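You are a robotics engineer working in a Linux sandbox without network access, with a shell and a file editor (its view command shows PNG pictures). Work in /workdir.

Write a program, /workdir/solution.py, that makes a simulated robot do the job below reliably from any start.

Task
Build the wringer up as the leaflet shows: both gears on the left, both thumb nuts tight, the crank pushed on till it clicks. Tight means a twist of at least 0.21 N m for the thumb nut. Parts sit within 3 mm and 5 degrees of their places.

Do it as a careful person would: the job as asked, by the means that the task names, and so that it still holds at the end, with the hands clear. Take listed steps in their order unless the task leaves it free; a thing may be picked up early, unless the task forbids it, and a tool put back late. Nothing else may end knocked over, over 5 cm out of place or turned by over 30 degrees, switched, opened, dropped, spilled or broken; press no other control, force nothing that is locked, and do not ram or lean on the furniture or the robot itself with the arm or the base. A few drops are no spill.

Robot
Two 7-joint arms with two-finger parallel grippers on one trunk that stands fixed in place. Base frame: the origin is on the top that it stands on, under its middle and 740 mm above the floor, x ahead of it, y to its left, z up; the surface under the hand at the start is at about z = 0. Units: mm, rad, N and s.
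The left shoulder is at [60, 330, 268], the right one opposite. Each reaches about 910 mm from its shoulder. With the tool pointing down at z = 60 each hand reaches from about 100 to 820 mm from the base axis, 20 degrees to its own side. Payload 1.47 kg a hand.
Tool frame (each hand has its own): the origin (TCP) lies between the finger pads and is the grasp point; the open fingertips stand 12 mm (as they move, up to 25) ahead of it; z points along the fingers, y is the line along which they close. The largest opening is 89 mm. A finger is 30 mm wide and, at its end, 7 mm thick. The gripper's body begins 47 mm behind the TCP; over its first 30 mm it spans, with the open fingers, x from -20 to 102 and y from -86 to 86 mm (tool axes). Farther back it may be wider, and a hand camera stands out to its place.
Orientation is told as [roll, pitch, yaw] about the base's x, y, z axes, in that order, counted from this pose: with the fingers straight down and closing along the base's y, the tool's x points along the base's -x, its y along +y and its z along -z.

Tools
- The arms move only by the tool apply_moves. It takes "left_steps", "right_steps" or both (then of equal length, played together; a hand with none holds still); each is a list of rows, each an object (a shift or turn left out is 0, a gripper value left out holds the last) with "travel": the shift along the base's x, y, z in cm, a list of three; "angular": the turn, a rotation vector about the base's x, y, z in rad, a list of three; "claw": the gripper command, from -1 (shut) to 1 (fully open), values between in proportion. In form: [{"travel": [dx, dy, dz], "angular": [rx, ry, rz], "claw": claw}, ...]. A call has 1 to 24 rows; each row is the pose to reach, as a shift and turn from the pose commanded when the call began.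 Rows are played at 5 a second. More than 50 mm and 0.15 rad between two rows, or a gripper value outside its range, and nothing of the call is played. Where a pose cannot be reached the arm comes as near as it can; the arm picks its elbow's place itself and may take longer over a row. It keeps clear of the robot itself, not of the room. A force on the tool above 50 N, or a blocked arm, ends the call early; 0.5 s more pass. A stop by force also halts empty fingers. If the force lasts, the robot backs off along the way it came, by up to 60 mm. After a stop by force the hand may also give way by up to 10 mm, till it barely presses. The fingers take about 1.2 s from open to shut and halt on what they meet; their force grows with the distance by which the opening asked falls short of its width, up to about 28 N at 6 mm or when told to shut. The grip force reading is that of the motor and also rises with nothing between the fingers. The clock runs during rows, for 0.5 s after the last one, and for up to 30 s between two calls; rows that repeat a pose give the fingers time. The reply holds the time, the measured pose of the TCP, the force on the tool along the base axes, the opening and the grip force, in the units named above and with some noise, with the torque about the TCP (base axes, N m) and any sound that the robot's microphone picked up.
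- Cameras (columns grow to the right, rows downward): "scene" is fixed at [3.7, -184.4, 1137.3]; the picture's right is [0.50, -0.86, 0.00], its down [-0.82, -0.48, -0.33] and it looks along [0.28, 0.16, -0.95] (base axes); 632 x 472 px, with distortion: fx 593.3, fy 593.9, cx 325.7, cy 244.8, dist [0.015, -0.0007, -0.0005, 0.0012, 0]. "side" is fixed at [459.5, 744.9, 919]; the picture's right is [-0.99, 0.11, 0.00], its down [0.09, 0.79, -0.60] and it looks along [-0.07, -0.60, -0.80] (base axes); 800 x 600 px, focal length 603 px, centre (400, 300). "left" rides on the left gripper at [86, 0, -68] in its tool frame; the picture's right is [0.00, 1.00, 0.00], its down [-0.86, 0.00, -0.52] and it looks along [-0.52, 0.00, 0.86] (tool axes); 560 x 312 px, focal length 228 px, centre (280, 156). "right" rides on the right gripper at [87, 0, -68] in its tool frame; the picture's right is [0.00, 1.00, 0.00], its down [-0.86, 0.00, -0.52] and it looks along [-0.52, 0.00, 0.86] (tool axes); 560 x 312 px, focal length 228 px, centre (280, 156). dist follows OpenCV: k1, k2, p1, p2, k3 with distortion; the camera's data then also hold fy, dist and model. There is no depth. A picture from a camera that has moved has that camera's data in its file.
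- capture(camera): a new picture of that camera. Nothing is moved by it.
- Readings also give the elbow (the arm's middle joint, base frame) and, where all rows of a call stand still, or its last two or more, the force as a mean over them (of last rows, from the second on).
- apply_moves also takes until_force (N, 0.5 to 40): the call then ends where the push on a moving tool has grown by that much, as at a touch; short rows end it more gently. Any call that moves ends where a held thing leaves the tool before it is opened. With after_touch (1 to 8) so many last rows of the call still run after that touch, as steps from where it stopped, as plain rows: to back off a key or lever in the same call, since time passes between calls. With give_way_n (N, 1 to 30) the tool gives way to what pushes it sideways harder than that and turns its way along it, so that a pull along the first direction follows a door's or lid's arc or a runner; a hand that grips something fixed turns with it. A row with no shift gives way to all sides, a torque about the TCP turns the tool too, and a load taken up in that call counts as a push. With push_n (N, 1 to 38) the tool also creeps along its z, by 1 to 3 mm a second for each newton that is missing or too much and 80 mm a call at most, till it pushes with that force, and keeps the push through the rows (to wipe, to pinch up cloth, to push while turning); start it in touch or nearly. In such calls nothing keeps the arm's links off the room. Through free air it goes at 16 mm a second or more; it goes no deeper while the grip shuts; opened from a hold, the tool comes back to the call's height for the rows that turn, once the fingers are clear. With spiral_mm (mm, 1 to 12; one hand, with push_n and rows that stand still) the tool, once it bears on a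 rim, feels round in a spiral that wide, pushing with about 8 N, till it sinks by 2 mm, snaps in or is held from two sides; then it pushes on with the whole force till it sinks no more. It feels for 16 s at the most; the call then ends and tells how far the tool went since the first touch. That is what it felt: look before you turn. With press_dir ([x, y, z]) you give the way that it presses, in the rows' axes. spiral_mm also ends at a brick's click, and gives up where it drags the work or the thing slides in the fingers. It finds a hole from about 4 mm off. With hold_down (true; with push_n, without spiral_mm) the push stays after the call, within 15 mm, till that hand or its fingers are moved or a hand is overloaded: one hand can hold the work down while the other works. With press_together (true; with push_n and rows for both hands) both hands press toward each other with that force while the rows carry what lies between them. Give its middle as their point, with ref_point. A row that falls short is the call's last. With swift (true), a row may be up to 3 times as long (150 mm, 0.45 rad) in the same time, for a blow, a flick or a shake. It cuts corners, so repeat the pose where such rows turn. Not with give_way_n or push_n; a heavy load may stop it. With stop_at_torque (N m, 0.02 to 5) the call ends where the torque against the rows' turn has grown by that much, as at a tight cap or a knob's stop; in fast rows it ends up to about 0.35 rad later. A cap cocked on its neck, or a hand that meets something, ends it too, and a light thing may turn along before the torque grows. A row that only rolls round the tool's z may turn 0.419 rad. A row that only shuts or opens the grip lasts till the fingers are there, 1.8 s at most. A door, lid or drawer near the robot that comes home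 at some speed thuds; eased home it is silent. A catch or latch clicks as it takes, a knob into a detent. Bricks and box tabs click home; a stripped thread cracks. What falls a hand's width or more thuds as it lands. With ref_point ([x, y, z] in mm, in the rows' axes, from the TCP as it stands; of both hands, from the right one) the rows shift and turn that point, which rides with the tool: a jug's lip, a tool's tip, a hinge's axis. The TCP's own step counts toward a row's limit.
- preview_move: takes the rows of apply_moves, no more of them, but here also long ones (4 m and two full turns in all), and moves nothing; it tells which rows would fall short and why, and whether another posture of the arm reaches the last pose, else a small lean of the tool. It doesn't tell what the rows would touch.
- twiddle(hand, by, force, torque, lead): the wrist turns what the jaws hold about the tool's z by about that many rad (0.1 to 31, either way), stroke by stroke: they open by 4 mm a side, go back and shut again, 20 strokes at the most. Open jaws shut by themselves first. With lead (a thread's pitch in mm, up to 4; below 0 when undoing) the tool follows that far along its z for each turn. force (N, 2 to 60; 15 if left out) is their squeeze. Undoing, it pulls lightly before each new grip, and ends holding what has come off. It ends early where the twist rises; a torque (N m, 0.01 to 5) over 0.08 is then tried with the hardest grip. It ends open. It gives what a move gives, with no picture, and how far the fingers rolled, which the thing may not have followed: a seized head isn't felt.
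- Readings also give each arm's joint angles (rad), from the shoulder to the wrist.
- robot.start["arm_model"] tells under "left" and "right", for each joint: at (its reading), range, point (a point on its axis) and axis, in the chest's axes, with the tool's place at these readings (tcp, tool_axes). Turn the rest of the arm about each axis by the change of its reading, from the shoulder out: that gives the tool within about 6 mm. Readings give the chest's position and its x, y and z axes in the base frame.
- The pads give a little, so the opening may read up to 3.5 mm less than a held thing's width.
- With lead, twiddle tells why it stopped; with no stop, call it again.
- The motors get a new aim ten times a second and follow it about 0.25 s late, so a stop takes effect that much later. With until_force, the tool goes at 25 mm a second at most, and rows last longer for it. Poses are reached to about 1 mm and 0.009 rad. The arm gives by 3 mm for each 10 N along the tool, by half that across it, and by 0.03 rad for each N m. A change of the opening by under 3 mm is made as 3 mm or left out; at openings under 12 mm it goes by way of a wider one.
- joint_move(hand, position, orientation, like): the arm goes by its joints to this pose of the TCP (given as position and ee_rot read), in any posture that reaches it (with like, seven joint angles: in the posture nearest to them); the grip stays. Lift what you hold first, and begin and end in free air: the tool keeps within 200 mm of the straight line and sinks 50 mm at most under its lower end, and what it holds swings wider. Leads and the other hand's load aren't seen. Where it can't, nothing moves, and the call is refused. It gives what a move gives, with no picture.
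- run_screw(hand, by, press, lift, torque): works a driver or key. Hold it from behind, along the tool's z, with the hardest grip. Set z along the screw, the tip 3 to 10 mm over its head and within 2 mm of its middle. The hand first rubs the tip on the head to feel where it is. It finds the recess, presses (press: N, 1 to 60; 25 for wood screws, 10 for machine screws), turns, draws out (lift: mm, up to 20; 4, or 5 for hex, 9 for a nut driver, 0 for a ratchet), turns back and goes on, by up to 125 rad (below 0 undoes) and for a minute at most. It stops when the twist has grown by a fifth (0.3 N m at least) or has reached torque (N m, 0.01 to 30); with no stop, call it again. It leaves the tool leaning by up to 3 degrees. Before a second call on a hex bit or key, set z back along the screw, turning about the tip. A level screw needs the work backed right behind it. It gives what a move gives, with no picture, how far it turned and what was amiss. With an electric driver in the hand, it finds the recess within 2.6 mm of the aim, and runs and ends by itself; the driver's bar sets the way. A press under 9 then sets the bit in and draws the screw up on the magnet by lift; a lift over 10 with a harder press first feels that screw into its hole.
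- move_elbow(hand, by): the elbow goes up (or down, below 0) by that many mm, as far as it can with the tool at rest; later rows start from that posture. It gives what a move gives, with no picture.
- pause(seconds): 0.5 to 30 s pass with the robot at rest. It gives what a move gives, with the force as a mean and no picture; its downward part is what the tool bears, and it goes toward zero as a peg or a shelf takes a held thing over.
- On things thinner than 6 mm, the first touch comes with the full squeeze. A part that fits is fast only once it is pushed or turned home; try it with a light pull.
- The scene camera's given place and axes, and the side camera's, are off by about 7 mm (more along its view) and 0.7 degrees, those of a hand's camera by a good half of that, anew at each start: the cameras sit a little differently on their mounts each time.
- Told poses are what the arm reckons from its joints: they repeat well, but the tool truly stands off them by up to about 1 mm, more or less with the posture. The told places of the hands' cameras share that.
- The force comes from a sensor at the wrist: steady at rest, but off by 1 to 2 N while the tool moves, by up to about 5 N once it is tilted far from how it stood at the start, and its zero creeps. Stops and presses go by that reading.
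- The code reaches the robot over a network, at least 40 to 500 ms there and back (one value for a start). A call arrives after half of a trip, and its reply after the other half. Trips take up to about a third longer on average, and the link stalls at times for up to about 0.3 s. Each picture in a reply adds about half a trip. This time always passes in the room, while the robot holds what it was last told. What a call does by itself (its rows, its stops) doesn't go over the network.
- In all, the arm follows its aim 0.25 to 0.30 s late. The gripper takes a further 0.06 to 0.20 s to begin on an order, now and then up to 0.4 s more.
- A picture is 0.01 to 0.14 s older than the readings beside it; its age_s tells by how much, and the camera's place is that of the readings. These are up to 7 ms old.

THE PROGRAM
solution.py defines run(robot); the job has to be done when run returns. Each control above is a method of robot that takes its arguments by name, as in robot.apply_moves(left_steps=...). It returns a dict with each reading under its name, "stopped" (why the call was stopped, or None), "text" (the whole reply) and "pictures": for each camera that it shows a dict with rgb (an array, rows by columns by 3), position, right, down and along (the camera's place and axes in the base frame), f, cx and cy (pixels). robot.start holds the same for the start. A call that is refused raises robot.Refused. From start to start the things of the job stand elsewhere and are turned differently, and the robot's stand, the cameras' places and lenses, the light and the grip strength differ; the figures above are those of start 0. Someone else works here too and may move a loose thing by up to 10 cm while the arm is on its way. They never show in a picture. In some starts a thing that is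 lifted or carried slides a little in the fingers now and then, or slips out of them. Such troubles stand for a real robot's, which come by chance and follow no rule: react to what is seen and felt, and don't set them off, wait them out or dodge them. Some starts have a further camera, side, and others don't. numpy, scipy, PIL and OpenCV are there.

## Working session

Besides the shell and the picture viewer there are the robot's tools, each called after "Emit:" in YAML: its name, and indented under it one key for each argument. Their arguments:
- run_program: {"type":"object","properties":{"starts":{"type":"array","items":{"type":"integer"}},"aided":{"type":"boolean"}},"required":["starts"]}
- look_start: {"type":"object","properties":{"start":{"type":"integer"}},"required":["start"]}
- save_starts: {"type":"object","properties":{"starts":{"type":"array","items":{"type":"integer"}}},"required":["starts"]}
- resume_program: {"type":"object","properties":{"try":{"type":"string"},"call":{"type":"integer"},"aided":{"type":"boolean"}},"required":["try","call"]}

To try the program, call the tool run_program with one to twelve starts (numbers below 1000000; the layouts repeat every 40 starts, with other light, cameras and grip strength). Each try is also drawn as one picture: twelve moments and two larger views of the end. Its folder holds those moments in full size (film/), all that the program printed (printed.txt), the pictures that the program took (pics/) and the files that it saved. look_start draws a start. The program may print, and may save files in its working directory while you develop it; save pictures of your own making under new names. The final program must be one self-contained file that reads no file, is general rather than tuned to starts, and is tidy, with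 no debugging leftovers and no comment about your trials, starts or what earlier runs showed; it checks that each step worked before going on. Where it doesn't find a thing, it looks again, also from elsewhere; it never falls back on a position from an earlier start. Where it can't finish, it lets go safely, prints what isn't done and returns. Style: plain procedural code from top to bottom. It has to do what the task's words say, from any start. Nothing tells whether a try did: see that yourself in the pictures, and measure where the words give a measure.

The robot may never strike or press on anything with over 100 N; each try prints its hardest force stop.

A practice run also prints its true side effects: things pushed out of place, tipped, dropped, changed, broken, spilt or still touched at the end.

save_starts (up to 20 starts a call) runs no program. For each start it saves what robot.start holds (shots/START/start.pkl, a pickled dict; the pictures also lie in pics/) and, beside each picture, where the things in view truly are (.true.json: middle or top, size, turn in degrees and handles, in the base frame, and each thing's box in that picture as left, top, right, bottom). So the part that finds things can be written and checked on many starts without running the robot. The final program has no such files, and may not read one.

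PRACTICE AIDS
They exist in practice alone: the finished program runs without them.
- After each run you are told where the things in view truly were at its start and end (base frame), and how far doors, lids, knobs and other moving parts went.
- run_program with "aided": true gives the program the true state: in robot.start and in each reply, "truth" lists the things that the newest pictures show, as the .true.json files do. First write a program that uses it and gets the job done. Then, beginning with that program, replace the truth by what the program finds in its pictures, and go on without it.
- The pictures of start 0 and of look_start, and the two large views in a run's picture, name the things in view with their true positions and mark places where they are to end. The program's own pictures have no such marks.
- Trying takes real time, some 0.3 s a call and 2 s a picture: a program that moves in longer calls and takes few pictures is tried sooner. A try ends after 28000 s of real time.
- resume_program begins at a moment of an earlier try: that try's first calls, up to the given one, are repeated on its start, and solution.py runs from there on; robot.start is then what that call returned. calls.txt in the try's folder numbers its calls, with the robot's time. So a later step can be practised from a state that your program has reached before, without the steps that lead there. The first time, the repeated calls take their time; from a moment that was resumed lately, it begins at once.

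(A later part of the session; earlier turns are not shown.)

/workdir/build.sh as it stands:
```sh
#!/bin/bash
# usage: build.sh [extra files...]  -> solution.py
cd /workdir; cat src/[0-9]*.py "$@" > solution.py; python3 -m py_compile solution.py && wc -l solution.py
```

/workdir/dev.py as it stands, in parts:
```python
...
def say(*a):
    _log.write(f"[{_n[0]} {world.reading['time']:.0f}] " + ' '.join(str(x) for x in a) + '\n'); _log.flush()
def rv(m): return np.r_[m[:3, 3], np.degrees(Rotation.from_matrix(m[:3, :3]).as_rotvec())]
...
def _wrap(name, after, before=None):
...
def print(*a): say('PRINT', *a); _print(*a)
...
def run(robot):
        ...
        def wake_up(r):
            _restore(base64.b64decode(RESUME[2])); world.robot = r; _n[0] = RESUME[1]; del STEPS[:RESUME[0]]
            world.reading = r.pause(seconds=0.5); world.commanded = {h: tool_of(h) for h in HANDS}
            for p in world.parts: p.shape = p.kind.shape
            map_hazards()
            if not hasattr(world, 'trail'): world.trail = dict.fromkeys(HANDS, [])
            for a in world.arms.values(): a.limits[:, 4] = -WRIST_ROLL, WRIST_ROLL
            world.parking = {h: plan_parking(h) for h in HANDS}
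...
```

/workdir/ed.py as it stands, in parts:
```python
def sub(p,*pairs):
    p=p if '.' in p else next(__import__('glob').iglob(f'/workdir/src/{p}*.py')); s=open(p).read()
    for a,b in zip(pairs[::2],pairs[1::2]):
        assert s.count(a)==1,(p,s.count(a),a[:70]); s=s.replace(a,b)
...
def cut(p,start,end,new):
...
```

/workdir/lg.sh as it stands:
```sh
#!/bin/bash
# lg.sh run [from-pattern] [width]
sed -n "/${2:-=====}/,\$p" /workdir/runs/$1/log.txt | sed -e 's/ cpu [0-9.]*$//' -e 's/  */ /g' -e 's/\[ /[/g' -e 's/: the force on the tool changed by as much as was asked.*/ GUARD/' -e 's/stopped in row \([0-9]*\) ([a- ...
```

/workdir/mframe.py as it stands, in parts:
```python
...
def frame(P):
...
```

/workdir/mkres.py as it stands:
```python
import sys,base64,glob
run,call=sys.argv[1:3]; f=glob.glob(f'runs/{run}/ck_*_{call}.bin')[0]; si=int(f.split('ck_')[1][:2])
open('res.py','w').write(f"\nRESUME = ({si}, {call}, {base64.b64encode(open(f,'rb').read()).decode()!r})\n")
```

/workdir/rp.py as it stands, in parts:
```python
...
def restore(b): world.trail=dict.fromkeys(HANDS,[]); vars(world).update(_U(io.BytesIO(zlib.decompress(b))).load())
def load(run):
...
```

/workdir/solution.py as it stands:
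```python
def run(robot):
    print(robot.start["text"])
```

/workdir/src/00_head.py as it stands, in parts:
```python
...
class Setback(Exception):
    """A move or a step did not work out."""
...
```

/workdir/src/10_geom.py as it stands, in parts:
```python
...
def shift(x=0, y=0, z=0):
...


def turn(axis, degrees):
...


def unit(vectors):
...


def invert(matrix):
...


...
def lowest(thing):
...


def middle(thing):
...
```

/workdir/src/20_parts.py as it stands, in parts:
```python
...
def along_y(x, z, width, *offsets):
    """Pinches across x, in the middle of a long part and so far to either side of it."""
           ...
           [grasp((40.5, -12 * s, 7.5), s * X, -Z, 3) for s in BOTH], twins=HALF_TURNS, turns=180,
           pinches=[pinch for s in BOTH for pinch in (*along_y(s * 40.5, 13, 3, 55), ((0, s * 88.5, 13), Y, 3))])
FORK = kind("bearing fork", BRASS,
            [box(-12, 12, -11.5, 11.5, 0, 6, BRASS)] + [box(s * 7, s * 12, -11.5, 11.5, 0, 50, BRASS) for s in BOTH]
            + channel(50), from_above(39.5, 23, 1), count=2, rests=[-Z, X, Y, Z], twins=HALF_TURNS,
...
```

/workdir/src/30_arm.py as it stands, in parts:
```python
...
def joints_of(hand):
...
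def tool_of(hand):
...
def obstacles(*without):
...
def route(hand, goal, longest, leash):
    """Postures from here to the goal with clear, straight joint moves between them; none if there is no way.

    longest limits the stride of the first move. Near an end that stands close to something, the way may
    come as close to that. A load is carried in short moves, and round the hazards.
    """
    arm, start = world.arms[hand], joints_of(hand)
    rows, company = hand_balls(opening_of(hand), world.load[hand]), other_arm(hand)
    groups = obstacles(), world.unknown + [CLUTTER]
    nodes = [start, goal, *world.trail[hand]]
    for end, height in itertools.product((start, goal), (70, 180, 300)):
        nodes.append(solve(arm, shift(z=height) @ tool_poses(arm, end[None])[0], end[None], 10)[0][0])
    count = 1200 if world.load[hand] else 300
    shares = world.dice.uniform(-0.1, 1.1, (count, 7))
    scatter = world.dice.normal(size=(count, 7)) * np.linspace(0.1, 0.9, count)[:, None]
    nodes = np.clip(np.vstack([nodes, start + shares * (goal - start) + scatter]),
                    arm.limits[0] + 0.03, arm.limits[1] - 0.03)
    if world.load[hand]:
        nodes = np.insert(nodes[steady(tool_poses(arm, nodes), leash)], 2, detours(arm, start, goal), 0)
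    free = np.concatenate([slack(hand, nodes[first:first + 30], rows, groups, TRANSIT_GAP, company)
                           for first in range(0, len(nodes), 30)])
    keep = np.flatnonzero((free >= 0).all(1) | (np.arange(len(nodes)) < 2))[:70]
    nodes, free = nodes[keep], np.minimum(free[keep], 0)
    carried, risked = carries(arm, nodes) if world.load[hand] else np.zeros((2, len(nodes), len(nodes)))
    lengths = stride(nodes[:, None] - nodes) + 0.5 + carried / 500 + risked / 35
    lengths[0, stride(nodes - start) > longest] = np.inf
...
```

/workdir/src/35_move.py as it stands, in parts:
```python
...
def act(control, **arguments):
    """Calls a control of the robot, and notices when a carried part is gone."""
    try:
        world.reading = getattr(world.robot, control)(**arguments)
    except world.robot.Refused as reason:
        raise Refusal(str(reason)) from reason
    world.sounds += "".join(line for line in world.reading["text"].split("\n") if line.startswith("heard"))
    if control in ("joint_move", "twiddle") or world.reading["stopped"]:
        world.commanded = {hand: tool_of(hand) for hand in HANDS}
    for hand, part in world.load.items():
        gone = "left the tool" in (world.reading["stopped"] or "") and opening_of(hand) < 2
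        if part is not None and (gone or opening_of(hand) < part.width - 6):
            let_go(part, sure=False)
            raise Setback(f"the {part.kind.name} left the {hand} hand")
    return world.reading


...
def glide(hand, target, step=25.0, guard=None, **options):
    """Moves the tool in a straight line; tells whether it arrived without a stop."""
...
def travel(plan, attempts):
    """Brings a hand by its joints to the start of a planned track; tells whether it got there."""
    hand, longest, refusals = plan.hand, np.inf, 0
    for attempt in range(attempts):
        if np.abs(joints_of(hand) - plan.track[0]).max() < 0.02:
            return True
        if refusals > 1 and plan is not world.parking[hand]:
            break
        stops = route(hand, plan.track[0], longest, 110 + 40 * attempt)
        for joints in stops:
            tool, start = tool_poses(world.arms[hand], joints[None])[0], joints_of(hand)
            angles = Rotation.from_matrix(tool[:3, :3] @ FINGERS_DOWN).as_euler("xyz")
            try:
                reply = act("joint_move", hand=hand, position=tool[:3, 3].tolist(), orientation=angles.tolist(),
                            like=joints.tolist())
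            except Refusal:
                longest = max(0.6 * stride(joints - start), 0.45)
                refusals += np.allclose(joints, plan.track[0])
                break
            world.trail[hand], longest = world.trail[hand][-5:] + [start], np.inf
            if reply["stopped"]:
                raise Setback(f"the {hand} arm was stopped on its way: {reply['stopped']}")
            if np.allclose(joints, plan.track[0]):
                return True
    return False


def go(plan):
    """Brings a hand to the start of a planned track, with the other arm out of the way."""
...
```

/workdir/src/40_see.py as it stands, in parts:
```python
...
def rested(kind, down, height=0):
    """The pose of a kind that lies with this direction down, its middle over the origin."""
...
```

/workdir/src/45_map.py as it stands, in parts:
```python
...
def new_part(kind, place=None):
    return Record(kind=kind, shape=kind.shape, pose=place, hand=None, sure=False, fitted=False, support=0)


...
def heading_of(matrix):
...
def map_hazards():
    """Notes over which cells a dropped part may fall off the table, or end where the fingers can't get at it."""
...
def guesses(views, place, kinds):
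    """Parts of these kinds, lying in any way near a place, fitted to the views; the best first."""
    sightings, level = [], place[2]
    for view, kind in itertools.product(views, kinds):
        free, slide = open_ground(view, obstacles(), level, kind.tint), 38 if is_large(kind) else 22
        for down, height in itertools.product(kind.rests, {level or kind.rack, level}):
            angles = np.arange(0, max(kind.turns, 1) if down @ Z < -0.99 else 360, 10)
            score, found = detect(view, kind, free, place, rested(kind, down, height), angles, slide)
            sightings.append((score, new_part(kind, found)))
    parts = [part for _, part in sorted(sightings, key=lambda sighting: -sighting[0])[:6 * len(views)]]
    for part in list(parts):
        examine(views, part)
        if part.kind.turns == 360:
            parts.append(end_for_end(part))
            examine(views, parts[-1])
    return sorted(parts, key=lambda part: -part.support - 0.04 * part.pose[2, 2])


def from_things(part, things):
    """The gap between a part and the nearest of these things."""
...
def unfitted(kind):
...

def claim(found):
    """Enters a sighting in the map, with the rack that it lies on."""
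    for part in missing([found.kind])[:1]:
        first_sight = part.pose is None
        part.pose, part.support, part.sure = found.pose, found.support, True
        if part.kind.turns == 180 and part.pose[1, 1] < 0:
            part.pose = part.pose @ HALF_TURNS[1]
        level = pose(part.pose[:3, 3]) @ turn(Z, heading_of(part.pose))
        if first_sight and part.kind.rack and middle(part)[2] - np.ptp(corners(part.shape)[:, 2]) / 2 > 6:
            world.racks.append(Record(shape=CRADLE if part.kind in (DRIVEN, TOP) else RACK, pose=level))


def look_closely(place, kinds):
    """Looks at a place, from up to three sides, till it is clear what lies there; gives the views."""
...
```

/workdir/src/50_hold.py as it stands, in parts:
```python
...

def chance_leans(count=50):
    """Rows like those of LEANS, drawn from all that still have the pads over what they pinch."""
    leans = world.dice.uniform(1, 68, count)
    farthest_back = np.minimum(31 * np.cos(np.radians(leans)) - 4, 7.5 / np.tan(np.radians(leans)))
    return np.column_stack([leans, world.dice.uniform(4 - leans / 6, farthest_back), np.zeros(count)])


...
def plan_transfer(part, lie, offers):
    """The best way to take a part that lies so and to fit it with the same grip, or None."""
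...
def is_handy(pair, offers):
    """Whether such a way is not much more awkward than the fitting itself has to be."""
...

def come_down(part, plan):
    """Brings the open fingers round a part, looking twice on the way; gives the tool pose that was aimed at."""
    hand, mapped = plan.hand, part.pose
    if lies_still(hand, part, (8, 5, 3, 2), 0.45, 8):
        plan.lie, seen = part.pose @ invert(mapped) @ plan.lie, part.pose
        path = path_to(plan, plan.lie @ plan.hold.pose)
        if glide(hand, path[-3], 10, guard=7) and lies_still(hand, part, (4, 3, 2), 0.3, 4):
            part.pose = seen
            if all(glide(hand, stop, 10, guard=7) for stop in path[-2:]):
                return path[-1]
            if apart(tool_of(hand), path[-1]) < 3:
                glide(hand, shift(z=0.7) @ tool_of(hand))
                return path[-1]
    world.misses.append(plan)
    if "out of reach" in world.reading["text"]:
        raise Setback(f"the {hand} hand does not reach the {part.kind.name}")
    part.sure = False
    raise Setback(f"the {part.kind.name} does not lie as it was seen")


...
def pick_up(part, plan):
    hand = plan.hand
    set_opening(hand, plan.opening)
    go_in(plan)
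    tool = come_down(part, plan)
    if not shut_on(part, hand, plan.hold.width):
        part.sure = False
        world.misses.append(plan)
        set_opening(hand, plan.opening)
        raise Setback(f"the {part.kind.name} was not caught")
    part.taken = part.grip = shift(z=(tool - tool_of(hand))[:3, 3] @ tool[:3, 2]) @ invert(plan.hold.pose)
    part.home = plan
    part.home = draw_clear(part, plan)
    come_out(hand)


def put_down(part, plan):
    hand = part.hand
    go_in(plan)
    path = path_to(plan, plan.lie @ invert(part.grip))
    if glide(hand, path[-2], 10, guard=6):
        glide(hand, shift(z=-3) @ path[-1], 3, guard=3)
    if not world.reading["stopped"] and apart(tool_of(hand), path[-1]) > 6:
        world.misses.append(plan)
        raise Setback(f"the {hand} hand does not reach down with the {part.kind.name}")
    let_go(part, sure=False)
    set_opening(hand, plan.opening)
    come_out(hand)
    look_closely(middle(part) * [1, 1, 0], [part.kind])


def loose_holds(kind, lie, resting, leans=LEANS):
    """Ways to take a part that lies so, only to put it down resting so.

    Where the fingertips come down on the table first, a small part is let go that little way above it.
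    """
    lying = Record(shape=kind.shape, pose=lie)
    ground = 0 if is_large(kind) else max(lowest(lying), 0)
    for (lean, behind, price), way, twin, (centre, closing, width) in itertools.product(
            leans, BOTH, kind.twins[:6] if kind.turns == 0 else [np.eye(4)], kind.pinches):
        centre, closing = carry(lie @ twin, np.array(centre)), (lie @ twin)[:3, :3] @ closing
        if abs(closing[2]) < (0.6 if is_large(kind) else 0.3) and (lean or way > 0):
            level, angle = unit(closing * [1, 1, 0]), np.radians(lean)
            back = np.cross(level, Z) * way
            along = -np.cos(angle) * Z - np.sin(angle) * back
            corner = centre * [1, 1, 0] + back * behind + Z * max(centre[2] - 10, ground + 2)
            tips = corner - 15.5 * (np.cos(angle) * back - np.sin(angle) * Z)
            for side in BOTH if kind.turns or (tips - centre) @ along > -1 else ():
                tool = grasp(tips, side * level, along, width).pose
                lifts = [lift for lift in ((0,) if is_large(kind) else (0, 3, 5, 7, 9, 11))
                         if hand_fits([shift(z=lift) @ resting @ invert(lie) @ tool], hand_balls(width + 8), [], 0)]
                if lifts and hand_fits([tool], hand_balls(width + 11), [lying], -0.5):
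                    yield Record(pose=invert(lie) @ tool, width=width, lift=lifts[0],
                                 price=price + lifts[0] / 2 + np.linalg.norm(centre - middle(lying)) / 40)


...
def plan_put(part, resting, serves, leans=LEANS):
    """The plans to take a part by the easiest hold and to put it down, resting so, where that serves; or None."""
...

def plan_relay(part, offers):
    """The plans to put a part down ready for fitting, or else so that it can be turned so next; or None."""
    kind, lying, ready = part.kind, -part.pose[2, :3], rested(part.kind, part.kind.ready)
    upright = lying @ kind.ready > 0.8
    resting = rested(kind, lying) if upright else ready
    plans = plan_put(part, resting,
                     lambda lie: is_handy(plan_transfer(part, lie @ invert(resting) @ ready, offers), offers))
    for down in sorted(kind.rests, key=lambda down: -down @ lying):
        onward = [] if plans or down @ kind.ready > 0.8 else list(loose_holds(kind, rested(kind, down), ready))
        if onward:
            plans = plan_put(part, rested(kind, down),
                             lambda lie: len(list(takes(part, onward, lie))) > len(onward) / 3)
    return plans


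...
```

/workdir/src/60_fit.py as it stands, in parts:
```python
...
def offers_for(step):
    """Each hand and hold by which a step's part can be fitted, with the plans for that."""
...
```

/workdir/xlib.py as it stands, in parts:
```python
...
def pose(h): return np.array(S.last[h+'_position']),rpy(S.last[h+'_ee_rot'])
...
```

Emit:
resume_program:
  try: "035_start223"
  call: 769

```text
start 223: the program ran to its end; ended at 1759 s after 0 calls; force stops 1, the hardest at 50 N; side effects: wr high is still touched; picture: runs/038_start223/film.png
truly, at the start (base frame, mm): drip pan middle [423.0, -555.0, 10.0], turned -102.0 degrees; bearing fork middle [370.0, -693.0, 25.0], turned -156.0 degrees; bearing fork middle [461.0, -307.0, 25.0], turned -99.0 degrees; driven roller middle [249.0, 61.0, 30.0], turned -180.0 degrees; top roller middle [323.0, 69.0, 30.0], turned -180.0 degrees; pressure block middle [195.0, -406.0, 11.0], turned -72.0 degrees; pressure block middle [327.0, -471.0, 11.0], turned -94.0 degrees; pressure spring middle [258.0, -545.0, 9.0], turned 175.0 degrees; pressure spring middle [479.0, -692.0, 9.0], turned -85.0 degrees; top bar middle [536.0, -595.0, 17.0], turned -89.0 degrees; feed board middle [398.0, 45.0, 16.0], turned -89.0 degrees; feed board middle [480.0, 72.0, 16.0], turned -86.0 degrees; thumb nut middle [127.0, -621.0, 7.0], turned 91.0 degrees; thumb nut middle [301.0, -666.0, 7.0], turned -160.0 degrees; crank handle middle [669.0, 55.0, 12.0], turned 1.0 degrees; leaflet middle [650.0, -231.0, 133.0], turned -90.0 degrees
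truly, at the end (base frame, mm): drip pan middle [340.0, -250.0, 20.0], turned -90.0 degrees; bearing fork middle [340.0, -140.0, 101.0], turned -90.0 degrees; bearing fork middle [341.0, -360.0, 101.0], turned -90.0 degrees; driven roller middle [341.0, -255.0, 88.0], turned 0.0 degrees; top roller middle [340.0, -246.0, 124.0], turned -179.0 degrees; pressure block middle [340.0, -360.0, 141.0], turned -90.0 degrees; pressure block middle [341.0, -140.0, 141.0], turned -90.0 degrees; pressure spring middle [339.0, -360.0, 151.0], turned -156.0 degrees; top bar middle [341.0, -249.0, 166.0], turned -90.0 degrees; feed board middle [229.0, -198.0, 4.0], turned -77.0 degrees; feed board middle [480.0, 72.0, 16.0], turned -86.0 degrees; thumb nut middle [360.0, -360.0, 178.0], turned 137.0 degrees; thumb nut middle [360.0, -140.0, 177.0], turned -96.0 degrees; crank handle middle [669.0, 55.0, 12.0], turned 1.0 degrees; leaflet middle [650.0, -231.0, 133.0], turned -90.0 degrees
time: 1759.0
left_position: [325.7, -145.8, 160.3]
left_ee_rot: [0.485, 0.893, 2.592]
left_ft_force: [4.0, 0.1, 2.3]
left_moment: [0.22, 0.02, -0.21]
left_gripper_width: 88.8
left_grasp_force: 0.5
left_joint angles: [1.019, 0.255, -0.051, 2.585, -0.241, -0.689, 0.459]
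left_elbow: [128.0, 224.8, 538.0]
right_position: [384.0, -573.2, 383.3]
right_ee_rot: [0.087, -0.324, 1.85]
right_ft_force: [0.1, 0.4, -0.4]
right_moment: [-0.08, 0.0, 0.03]
right_gripper_width: 88.8
right_grasp_force: 0.0
right_joint angles: [1.253, -0.162, -1.843, 1.506, -0.01, 1.897, 0.707]
right_elbow: [89.0, -403.9, 555.0]
chest position: [0.1, 0.2, 268.0]
chest axes: [[1.0, 0.0, 0.0], [0.0, 1.0, 0.0], [0.0, 0.0, 1.0]]
stops so far: 1, the hardest at 50 N
stopped (left hand): the force on the tool passed its limit at 50 N (the readings are from after the stop); the commanded pose is now the measured one
```

```bash
cd /workdir && ls runs | tail -4
```

```text
035_start223
036_start223
037_start223
038_start223
```

```bash
cd /workdir && cp -r src src_bak5 && ./lg.sh 035_start214 "=====" 200 | head -50; cat lib.py; cat t_plan.py
```

```text
[141 298] ===== drip pan
[150 316] examine 0.94 [0.3 -0.3 0.1]
[155 324] pick_up drip pan right sup 0.94 moved [-0.4 0.9 -0.1] width 2.9 cost 0.2 lean 0
[156 324] joint_move right [410.1, -283.8, 116.7] [-0.3, 0.2, 0.5] 0.0 | heard: thud / stopped (right hand): the held thing left the tool; the commanded pose is now the measured one
[156 326] PRINT drip pan: the drip pan left the right hand
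[156 326] ===== drip pan
[163 337] identify 1 views at [367.5 -287. 0. ]: drip pan 0.93 [369.1 -273.7 10.3] up [0. 0. 1.]
[166 344] identify 2 views at [367.5 -287. 0. ]: drip pan 0.89 [368.9 -273.3 10.2] up [-0. -0. 1.]
[166 344] find_again drip pan
[173 357] examine 0.93 [0.1 0.1 -0.1]
[178 366] pick_up drip pan right sup 0.93 moved [0.6 -0.3 0.1] width 2.9 cost 0.2 lean 0
[184 374] joint_move right [386.6, 28.8, 248.2] [-0.7, 0.3, -0.1] 0.0 | stopped (right hand): the held thing left the tool; the commanded pose is now the measured one
[184 376] PRINT drip pan: the drip pan left the right hand
[184 376] ===== drip pan
[195 397] fit_at_seat 3 views sup 0.47 off [2.6 0.2 3.2 0. -8.9 -0.2]
[195 397] dropped_in False sure False at [6.1 -8.5 206.5 0.2 -0.4 -1.2]
[201 436] identify 1 views at [180. 45.5 0. ]: drip pan 0.86 [179.5 38. 11. ] up [-0. -0. 1.]
[206 447] identify 2 views at [180. 45.5 0. ]: drip pan 0.88 [180.4 35.2 11. ] up [0. -0. 1.]
[206 447] find_again drip pan
[216 470] examine 0.85 [3.9 1.5 -0.2]
[216 470] PRINT drip pan: the drip pan does not lie as it was seen
[218 474] ===== drip pan
[227 492] identify 1 views at [182.5 43. 0. ]: drip pan 0.87 [179.8 37.2 10.5] up [-0. -0. 1.]
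[232 503] identify 2 views at [182.5 43. 0. ]: drip pan 0.90 [180.1 37.6 15.6] up [-0.1 0. 1. ]
[232 503] find_again drip pan
[241 523] examine 0.93 [-0.6 -0.2 0.5]
[243 526] am right [180.3, -1.1, 51.4] [-0.3, -1.0, 1.1] 18.5 | row 2 GUARD
[243 527] PRINT drip pan: the drip pan does not lie as it was seen
[245 530] ===== drip pan
[252 540] identify 1 views at [180. 30.5 0. ]: drip pan 0.88 [181.3 31.9 12.1] up [-0. -0. 1.]
[258 551] identify 2 views at [180. 30.5 0. ]: drip pan 0.86 [180.9 32.4 14. ] up [-0. -0. 1.]
[258 551] find_again drip pan
[265 567] examine 0.94 [-0. -0.2 0.2]
[267 570] am left [184.5, -10.0, 50.0] [-0.5, 0.2, 0.9] 18.7 | row 2 GUARD
[267 571] PRINT drip pan: the drip pan does not lie as it was seen
[269 574] ===== drip pan
[278 591] identify 1 views at [182.5 35.5 0. ]: drip pan 0.88 [181.4 32.1 11.4] up [0. -0. 1.]
[283 602] identify 2 views at [182.5 35.5 0. ]: drip pan 0.89 [180.8 32.6 13.4] up [-0. -0. 1.]
[283 602] find_again drip pan
[292 620] examine 0.94 [-0.1 -0. 0.3]
[294 623] am right [153.2, 65.9, 47.5] [-1.4, 0.7, 0.7] 18.5 | row 2 GUARD
[294 624] PRINT drip pan: the drip pan does not lie as it was seen
[296 628] ===== drip pan
[303 638] identify 1 views at [177.5 30.5 0. ]: drip pan 0.87 [180.4 32.4 10.6] up [-0. 0. 1.]
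[309 651] identify 2 views at [177.5 30.5 0. ]: drip pan 0.87 [180.2 32.9 15.2] up [-0.1 0. 1. ]
[309 651] find_again drip pan
[319 673] examine 0.92 [-0.4 -0.3 -0.2]
[321 676] am right [175.8, 78.9, 45.2] [-0.7, 0.2, 0.0] 18.5 | row 2 GUARD
[321 677] PRINT drip pan: the drip pan does not lie as it was seen
[323 680] ===== drip pan
# loads the source modules into one namespace for offline work
import glob,pickle,json,sys,os,time
import numpy as np
np.set_printoptions(suppress=True,precision=2,linewidth=200)
for _f in sorted(glob.glob('/workdir/src/[0-9]*.py')): exec(compile(open(_f).read(),_f,'exec'))
NAMES={k.name:k for k in KINDS}; NAMES['crank handle']=CRANK
def truth(s):
    th={}
    for f in glob.glob(f'/workdir/shots/{s}/pics/*.true.json'):
        for t in json.load(open(f))['things']: th[(t['name'],tuple(t['centre']))]=t
    return list(th.values())
def start(s): return pickle.load(open(f'/workdir/shots/{s}/start.pkl','rb'))
def true_pose(t):
    n=t['name']; c=np.array(t['centre']); a=t['yaw']
    if n=='leaflet': return pose([*c[:2],0])@turn(Z,a+90)@shift(-96.5)
    k=NAMES[n]
    if k in(DRIVEN,TOP): return pose(c)@turn(Z,a+180)@shift(0,4.5 if k is DRIVEN else -4)
    if k is CRANK: return pose(c)@turn(Z,a)@shift(-35,35)@turn(Y,-90)
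    return pose([*c[:2],t['foot_top_z'][0]])@turn(Z,a+90)
from t_ortho import *
def scene(s):
    st=start(s); wake_up(Record(start=st)); th=truth(s)
    for f in glob.glob(f'runs/008_start{s}/data.pkl'): th=pickle.load(open(f,'rb'))[2]
    lf=next(t for t in th if t['name']=='leaflet'); dr=next(t for t in th if t['name']=='driven roller')
    x,y=round(dr['centre'][0]+90,-1),round(dr['centre'][1]-311,-1)
    world.frame=Record(shape=FRAME.shape,pose=shift(x,y)); world.leaflet=Record(shape=LEAFLET_STAND,pose=true_pose(lf)@turn(Y,28))
    world.fixtures+=[world.frame,world.leaflet]; world.unknown=[Record(shape=solid([box(220,1200,y+q*WORK_SPAN,y+q*2000,0,270,DARK) for q in (1,)]),pose=np.eye(4))]
    c=map_cells(0); world.table=(c[...,0]<700)&(c[...,1]>y-490)
    world.parts=[new_part(k) for k in KINDS for _ in range(k.count)]
    for t in th:
        if t['name'] in NAMES:
            p=true_pose(t)
            if t['name']=='feed board' and t.get('tilt',0)>15: p=pose(t['centre'])@turn(Y,-t['tilt'])@shift(z=-4)
            claim(new_part(NAMES[t['name']],p))
def deg(pl): return f'{np.degrees(np.arccos(min(-pl.path[0][2,2],1))):.0f}'
def dry(st,spares):
    "the planning of fetch without the robot"
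    offers=[(h,hold,pl) for h in HANDS for hold in st.kind.grasps if (pl:=fittings(h,hold,st))]
    if not offers: return spares[0],f'NOOFFER({st.name})'
    o=''; t1=time.time()
    for left in (3,2,1,0):
        ch=[(*pr,p) for p in spares if (pr:=plan_transfer(p,p.pose,offers))]; best=min(ch,key=lambda c:c[0],default=None)
        if left and not is_handy(best,offers):
            pr,p=next(((pr,p) for p in spares if (pr:=plan_relay(p,offers))),(None,None))
            if not pr and best is None: pr,p=next(((pr,p) for p in spares if (pr:=plan_rescue(p))),(None,None)); o+='X'*bool(pr)
            if pr:
                o+=f'R{pr[0].hand[0]}[{pr[0].cost:.1f} g{min(column_gap(pr[0].path,pr[0].rows).min(),99):.0f}]{deg(pr[0])}/{deg(pr[1])}>'; o+=f'h{pr[0].hold.lift}' if pr[0].hold.lift else ''; p.pose=shift(z=-pr[0].hold.lift)@pr[1].lie; continue
        if best is None: return spares[0],o+f'FAIL({st.name})'
        g=column_gap(best[1].path,best[1].rows).min()
        return best[3],o+f'{best[1].hand[0]}{best[0]:.1f}'+(f'(g{g:.0f})' if g<18 else '')+(f':{time.time()-t1:.0f}s' if time.time()-t1>8 else '')
if __name__=='__main__':
  for s in map(int,sys.argv[1:]):
    try: scene(s)
    except StopIteration: continue
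    out=[]; t0=time.time()
    for st in STEPS:
        spares=[p for p in world.parts if p.kind is st.kind and not p.fitted and p.sure]
        if not spares: out.append('?'); continue
        p,o=dry(st,spares); out.append(o)
        p.fitted=True; p.pose=world.frame.pose@st.seat
    print(s,world.frame.pose[:2,3],' '.join(out),round(time.time()-t0),flush=True)
```

```bash
cd /workdir && cat > e.py <<'EOF'
from ed import *
sub('35','''            if np.allclose(joints, plan.track[0]):
                return True
    return False
''','''            if np.allclose(joints, plan.track[0]):
                return True
            if np.abs(joints_of(hand) - joints).max() > 0.7:
                break
    return False
''','''    """Brings a hand by its joints to the start of a planned track; tells whether it got there."""
''','''    """Brings a hand by its joints to the start of a planned track; tells whether it got there.

    Where the robot refuses a move, or takes another posture than the one asked, the way is planned anew.
    """
''')
sub('30','''    nodes = [start, goal, *world.trail[hand]]
''','''    nodes = [goal, *world.trail[hand]]
''','''    nodes = np.clip(np.vstack([nodes, start + shares * (goal - start) + scatter]),
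                    arm.limits[0] + 0.03, arm.limits[1] - 0.03)
''','''    nodes = np.vstack([nodes, start + shares * (goal - start) + scatter])
    nodes = np.vstack([start, np.clip(nodes, arm.limits[0] + 0.03, arm.limits[1] - 0.03)])
''')
sub('20','''           pinches=[pinch for s in BOTH for pinch in (*along_y(s * 40.5, 13, 3, 55), ((0, s * 88.5, 13), Y, 3))])
''','''           pinches=[pinch for s in BOTH for pinch in (
               *along_y(s * 40.5, 13, 3, 55), ((0, s * 88.5, 13), Y, 3), ((0, s * 68, 10), X, 84))])
''')
sub('45','''pose=place, hand=None, sure=False, fitted=False, support=0)''','''pose=place, hand=None, taken=None, sure=False, fitted=False, support=0)''',
'''def claim(found):
    """Enters a sighting in the map, with the rack that it lies on."""
''','''def claim(found):
    """Enters a sighting in the map, with the rack that it lies on. What has nothing to lean on lies flat."""
''','''            world.racks.append(Record(shape=CRADLE if part.kind in (DRIVEN, TOP) else RACK, pose=level))
''','''            world.racks.append(Record(shape=CRADLE if part.kind in (DRIVEN, TOP) else RACK, pose=level))
        elif part.pose[2, 2] > 0.98 and lowest(part) < 5 and from_things(part, obstacles(part) + world.racks) > 5:
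            part.pose = pose(middle(part) * [1, 1, 0]) @ turn(Z, heading_of(level)) @ rested(part.kind, -Z)
''')
sub('50','''                glide(hand, shift(z=0.7) @ tool_of(hand))
                return path[-1]
''','''                glide(hand, shift(z=0.7) @ tool_of(hand))
                return path[-1]
            if is_upturned(part, (tool_of(hand) - path[-1])[2, 3]):
                part.pose = part.pose @ shift(z=part.shape.high[2]) @ turn(Y, 180)
                raise Setback(f"the {part.kind.name} lies upside down")
''','''def come_down(part, plan):
''','''def is_upturned(part, short):
    """Whether fingers that stopped so far short of their grasp stand on the bottom of a fallen pan."""
    return (part.kind is PAN and part.taken is not None and part.pose[2, 2] > 0 and world.reading["stopped"]
            and 7 < short < 22)


def come_down(part, plan):
''','''                    yield Record(pose=invert(lie) @ tool, width=width, lift=lifts[0],
                                 price=price + lifts[0] / 2 + np.linalg.norm(centre - middle(lying)) / 40)
''','''                    awkward = lifts[0] / 2 + np.linalg.norm(centre - middle(lying)) / 40 + max(width - 70, 0)
                    yield Record(pose=invert(lie) @ tool, width=width, lift=lifts[0], price=price + awkward)
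''')
cut('50','def plan_relay(part, offers):','    for down in sorted(kind.rests','''def plan_relay(part, offers):
    """The plans to put a part down ready for fitting, or else so that it can be turned so next; or None.

    An upturned pan is stood on its end, leaning so that it falls on its bottom.
    """
    kind, lying, ready = part.kind, -part.pose[2, :3], rested(part.kind, part.kind.ready)
    upright, plans = lying @ kind.ready > 0.8, None
    for down in [lying] if upright else ON_END if kind is PAN else [kind.ready]:
        resting = rested(kind, down)
        plans = plans or plan_put(
            part, resting, lambda lie: is_handy(plan_transfer(part, lie @ invert(resting) @ ready, offers), offers))
''')
sub('50','''

def chance_leans(''','''ON_END = [unit((0, side, -0.42)) for side in BOTH]


def chance_leans(''')
EOF
PYTHONPATH=. python3 e.py && sed -n 1,12p src/50_hold.py && cat >> dev.py <<'EOF'
_act0 = act
def act(control, **k):
    before = joints_of(k['hand']) if control == 'joint_move' else None
    try: return _act0(control, **k)
    finally:
        if before is not None and np.abs(joints_of(k['hand']) - before).max() > 1e-9 and (np.abs(joints_of(k['hand']) - k['like']).max() > 0.5):
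            say('POSTURE', k['hand'], 'from', before.round(2).tolist(), 'like', np.round(k['like'], 2).tolist(), 'got', joints_of(k['hand']).round(2).tolist(), world.reading['stopped'])
EOF
cat > t_x.py <<'EOF'
from rp import *
shots,marks=load('035_start214')
m=[m for m in marks if m[0]=='pick_up' and m[1]<243][-1]; restore(m[2]); world.reading=[s for s in shots if s[0]<=m[1]][-1][3]
pan=unfitted(PAN)[0]; print(rv(pan.pose), rv(world.frame.pose), from_things(pan,obstacles(pan)+world.racks))
f=new_part(PAN,pan.pose); pan.sure=False; claim(f); print(rv(pan.pose))
pan.pose=pan.pose@shift(z=20)@turn(Y,180)
t=time.time(); offers=offers_for(STEPS[0]); pr=plan_relay(pan,offers); print(time.time()-t)
if pr:
    for p in pr: print(p.hand,p.cost,p.opening,rv(p.lie),[x[:3,3].round() for x in p.path],p.path[-1][:3,2],p.path[-1][:3,0])
shots,marks=load('036_start223')
m=[m for m in marks if m[0]=='pick_up'][-1]; restore(m[2]); world.reading=[s for s in shots if s[0]<=m[1]][-1][3]
b=unfitted(BOARD)[0]; offers=offers_for(STEPS[13]); print(rv(b.pose), plan_transfer(b,b.pose,offers) is not None)
f=new_part(BOARD,b.pose); b.sure=False; claim(f); pr=plan_transfer(b,b.pose,offers); print(rv(b.pose), pr and pr[0], is_handy(pr,offers))
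EOF
python3 t_x.py
```

```text
# ---------------------------------------------------------------- taking and putting down

# The tool's lean in degrees, how far the fingertips' lower corner then stands behind what they pinch, and a price.
LEANS = ((0, 15.5, 0), (20, 8.6, 0), (35, 3.4, 0), (50, -1.7, 0), (65, -6.9, 0),
         (12, 22, 1.5), (27, 15, 1.5), (42, 6, 1.5), (52, 3, 1.5), (62, 0.5, 1.5))
ON_END = [unit((0, side, -0.42)) for side in BOTH]


def chance_leans(count=50):
    """Rows like those of LEANS, drawn from all that still have the pads over what they pinch."""
    leans = world.dice.uniform(1, 68, count)
    farthest_back = np.minimum(31 * np.cos(np.radians(leans)) - 4, 7.5 / np.tan(np.radians(leans)))
[180.35  36.48   5.62  -4.57  -5.37 -71.64] [340.65  50.55  -0.51   0.06  -0.05  -0.02] 0.7527080260544028
[180.35  36.48   5.62  -4.57  -5.37 -71.64]
62.11394453048706
right 0.6879941658387592 100 [179.8   38.72  25.49 102.43 141.7   -6.53] [array([255.,  62., 108.]), array([248.,  60.,  63.]), array([244.,  59.,  38.]), array([244.,  59.,  23.])] [-0.32 -0.11 -0.94] [ 0.89  0.3  -0.34]
right 2.5199431168929167 100 [219.22  40.55  82.98  52.23 -52.23 -78.58] [array([318.,  45., 230.]), array([270.,  42., 185.]), array([244.,  41., 160.]), array([244.,  42., 145.])] [-0.99 -0.11  0.06] [ 0.06 -0.04  1.  ]
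[ 174.88 -156.13    2.36   -0.14   -5.68   -0.08] False
[ 174.48 -156.12    0.12    0.      0.     -0.09] 2.299914400821649 True
```

```bash
cd /workdir && cat > e.py <<'EOF'
from ed import *
sub('50','''ON_END = [unit((0, side, -0.42)) for side in BOTH]
''','','''            if is_upturned(part, (tool_of(hand) - path[-1])[2, 3]):
                part.pose = part.pose @ shift(z=part.shape.high[2]) @ turn(Y, 180)
                raise Setback(f"the {part.kind.name} lies upside down")
''','''            world.upturned |= on_bottom(part, (tool_of(hand) - path[-1])[2, 3])
''','''def is_upturned(part, short):
    """Whether fingers that stopped so far short of their grasp stand on the bottom of a fallen pan."""
    return (part.kind is PAN and part.taken is not None and part.pose[2, 2] > 0 and world.reading["stopped"]
            and 7 < short < 22)
''','''def on_bottom(part, short):
    """Whether fingers that stopped so far above their grasp stand on the bottom of a pan that fell upside down."""
    return bool(part.kind is PAN and part.taken is not None and world.reading["stopped"] and 7 < short < 22)
''','''    part.home = plan
''','''    part.home, world.upturned = plan, False
''','''    look_closely(middle(part) * [1, 1, 0], [part.kind])
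''','''    if part.kind is not PAN or part.pose[2, 2] > 0.8:
        look_closely(middle(part) * [1, 1, 0], [part.kind])
''')
cut('50','def plan_relay(part, offers):','    for down in sorted(kind.rests','''def on_end(side):
    """The pose of a pan that stands on one end, leaning so that it falls on its bottom at the origin."""
    return shift(y=64 * side) @ rested(PAN, unit((0, side, -0.42)))


def plan_relay(part, offers):
    """The plans to put a part down ready for fitting, or else so that it can be turned so next; or None."""
    kind, lying, ready = part.kind, -part.pose[2, :3], rested(part.kind, part.kind.ready)
    upright, plans = lying @ kind.ready > 0.8, None

    def serves(lie):
        return (from_things(new_part(kind, lie), obstacles(part) + world.racks) > 15
                and is_handy(plan_transfer(part, lie, offers), offers))

    for resting in [rested(kind, lying)] if upright else map(on_end, BOTH) if kind is PAN else [ready]:
        plans = plans or plan_put(part, resting, lambda lie: serves(lie @ invert(resting) @ ready))
''')
sub('45','''        for down, height in itertools.product(kind.rests, {level or kind.rack, level}):
''','''        rests = [Z] if kind is PAN and world.upturned else kind.rests
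        for down, height in itertools.product(rests, {level or kind.rack, level}):
''','''        elif part.pose[2, 2] > 0.98 and lowest(part) < 5 and from_things(part, obstacles(part) + world.racks) > 5:
''','''        elif part.pose[2, 2] > 0.98 and lowest(part) < 5 and from_things(part, obstacles(part) + world.racks) > 5:
''')
sub('35','''    world.commanded = {hand: tool_of(hand) for hand in HANDS}
    world.parking''','''    world.commanded, world.upturned = {hand: tool_of(hand) for hand in HANDS}, False
    world.parking''')
sub('dev.py','''            map_hazards()
''','''            map_hazards(); world.upturned = getattr(world, 'upturned', False)
            for p in world.parts: p.taken = getattr(p, 'taken', None)
''')
EOF
PYTHONPATH=. python3 e.py && python3 mkres.py 035_start214 218 && cat > stop1.py <<'EOF'

del STEPS[1:]
_wrap('on_bottom', lambda r, m, p, s: f'{r} short {s:.1f}')
EOF
./build.sh dev.py res.py stop1.py
```

```text
2424 solution.py
```

Emit:
resume_program:
  try: "035_start214"
  call: 218
  aided: true

```text
start 214: the program ran to its end; ended at 793 s after 146 calls; force stops 0; side effects: none; picture: runs/039_start214/film.png
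truly, at the start (base frame, mm): drip pan middle [368.0, -274.0, 10.0], turned -89.0 degrees; bearing fork middle [459.0, -23.0, 25.0], turned 54.0 degrees; bearing fork middle [213.0, -125.0, 25.0], turned 91.0 degrees; driven roller middle [249.0, 361.0, 30.0], turned -180.0 degrees; top roller middle [323.0, 369.0, 30.0], turned -180.0 degrees; pressure block middle [475.0, -83.0, 11.0], turned 106.0 degrees; pressure block middle [229.0, -404.0, 11.0], turned -26.0 degrees; pressure spring middle [190.0, -313.0, 9.0], turned 69.0 degrees; top bar middle [530.0, -285.0, 17.0], turned -90.0 degrees; feed board middle [403.0, 368.0, 16.0], turned -88.0 degrees; feed board middle [482.0, 375.0, 16.0], turned -90.0 degrees; thumb nut middle [457.0, -374.0, 7.0], turned 49.0 degrees; thumb nut middle [280.0, -331.0, 7.0], turned 177.0 degrees; crank handle middle [620.0, 383.0, 12.0], turned 13.0 degrees; leaflet middle [633.0, 105.0, 133.0], turned -93.0 degrees
truly, at the end (base frame, mm): drip pan middle [341.0, 50.0, 20.0], turned -90.0 degrees; bearing fork middle [459.0, -23.0, 25.0], turned 54.0 degrees; bearing fork middle [213.0, -125.0, 25.0], turned 91.0 degrees; driven roller middle [249.0, 361.0, 30.0], turned -180.0 degrees; top roller middle [323.0, 369.0, 30.0], turned -180.0 degrees; pressure block middle [475.0, -83.0, 11.0], turned 106.0 degrees; pressure block middle [229.0, -404.0, 11.0], turned -26.0 degrees; pressure spring middle [190.0, -313.0, 9.0], turned 69.0 degrees; pressure spring middle [260.0, -122.0, 9.0], turned 102.0 degrees; top bar middle [530.0, -285.0, 17.0], turned -90.0 degrees; feed board middle [403.0, 368.0, 16.0], turned -88.0 degrees; feed board middle [482.0, 375.0, 16.0], turned -90.0 degrees; thumb nut middle [457.0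, -374.0, 7.0], turned 49.0 degrees; thumb nut middle [280.0, -331.0, 7.0], turned 177.0 degrees; crank handle middle [620.0, 383.0, 12.0], turned 13.0 degrees; milk hopper middle [445.0, 745.0, 34.0], turned -90.0 degrees
drip pan: the drip pan does not lie as it was seen
drip pan: the drip pan left the left hand
```

```bash
cd /workdir && ./lg.sh $(ls runs | tail -1) "=====" 220 | head -70
```

```text
[219 475] ===== drip pan
[228 493] identify 1 views at [180. 40.5 0. ]: drip pan 0.81 [179.9 37.1 10.5] up [-0. -0. 1.]
[233 504] identify 2 views at [180. 40.5 0. ]: drip pan 0.90 [179.9 37.7 15.4] up [-0.1 0. 1. ]
[233 504] find_again drip pan
[242 524] examine 0.93 [-0.3 -0.5 0.7]
[244 527] am right [179.8, -1.9, 52.2] [-1.5, -1.2, 1.3] 18.5 | row 2 GUARD
[244 528] on_bottom True short 9.6
[244 528] PRINT drip pan: the drip pan does not lie as it was seen
[246 531] ===== drip pan
[253 541] identify 1 views at [180. 33. 0.]: drip pan 0.89 [181.1 34.2 12. ] up [0. -0. -1.]
[259 553] identify 2 views at [180. 33. 0.]: drip pan 0.87 [180.6 34.8 13.8] up [0. -0. -1.]
[259 553] find_again drip pan
[259 553] plan_relay True
[269 581] examine 0.77 [-0.9 -0.3 -0.3]
[274 590] pick_up drip pan right sup 0.77 moved [-1.6 -1.5 0.8] width 84.0 cost 0.2 lean 0
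[284 610] am right [211.0, -204.3, 147.4] [-1.4, 1.9, -0.3] 84.0 | row 7 GUARD
[287 618] put_down drip pan at [211.1 -204.4 148.1]
[295 634] identify 1 views at [212.5 -202. 0. ]: drip pan 0.89 [208.8 -203.7 10.4] up [0. -0. 1.]
[299 642] identify 2 views at [212.5 -202. 0. ]: drip pan 0.91 [208.6 -203.3 10.4] up [0. -0. 1.]
[299 642] find_again drip pan
[306 652] examine 0.92 [0.7 0.2 -0. ]
[311 661] pick_up drip pan left sup 0.92 moved [-0.6 -0.1 0.2] width 2.9 cost 0.3 lean 0
[321 673] joint_move left [381.1, 62.6, 246.6] [-0.3, 0.3, 0.2] 0.0 | heard: thud / stopped (left hand): the held thing left the tool; the commanded pose is now the measured one
[321 675] PRINT drip pan: the drip pan left the left hand
[321 675] ===== drip pan
[332 696] fit_at_seat 3 views sup 0.71 off [-4.2 -0.9 0.8 -0.5 6. -0.1]
[332 696] dropped_in False sure True at [-5.8 -1.4 3.4 1. 6.2 0.3]
[339 735] examine 0.95 [0.2 0.3 -0.1]
[344 746] pick_up drip pan right sup 0.95 moved [-0.4 0.3 -0.2] width 2.9 cost 0.4 lean 6
[346 757] post_watcher ['left', 'right'] cam [98. 1. 295.]
[349 758] mg 2 sup 0.70 change [0.5 0.5 -2. 0.8 -0.6 0.2] at [-0.4 -0. 213.2 -1.1 -0.8 -179.6] ERR [-0.8 -0.6 -1.3] yaw -90.0 tilt 1
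[354 771] mg 2 sup 0.80 change [-0.7 -1.3 0.2 0.2 1. -0.1] at [0.3 0.9 22.6 -1.9 0.4 179.7] ERR [0.7 0.5 -0.9] yaw -90.0 tilt 0
[356 776] insert at [0.6 0.5 8.9 -0.4 -0.1 179.9] F [-1.1, 1.1, 1.9]
[362 783] inspect [0.5 0.1 0.2 0.5 0. -0.3] sup 0.81 ERR [-0.4 0.5 -0.5] yaw -90.0 tilt 0
[364 793] END real 274
```

```bash
cd /workdir && cat > e.py <<'EOF'
from ed import *
sub('50','and 7 < short < 22)','and 4 < short < 22)')
EOF
PYTHONPATH=. python3 e.py && ./build.sh && awk 'length>120' solution.py; python3 t_unused.py; ./build.sh dev.py && df -h /workdir | tail -1
```

```text
2293 solution.py
unused def run
attrs never read []
2419 solution.py
/dev/vda        252G  2.7G   79G   4% /
```

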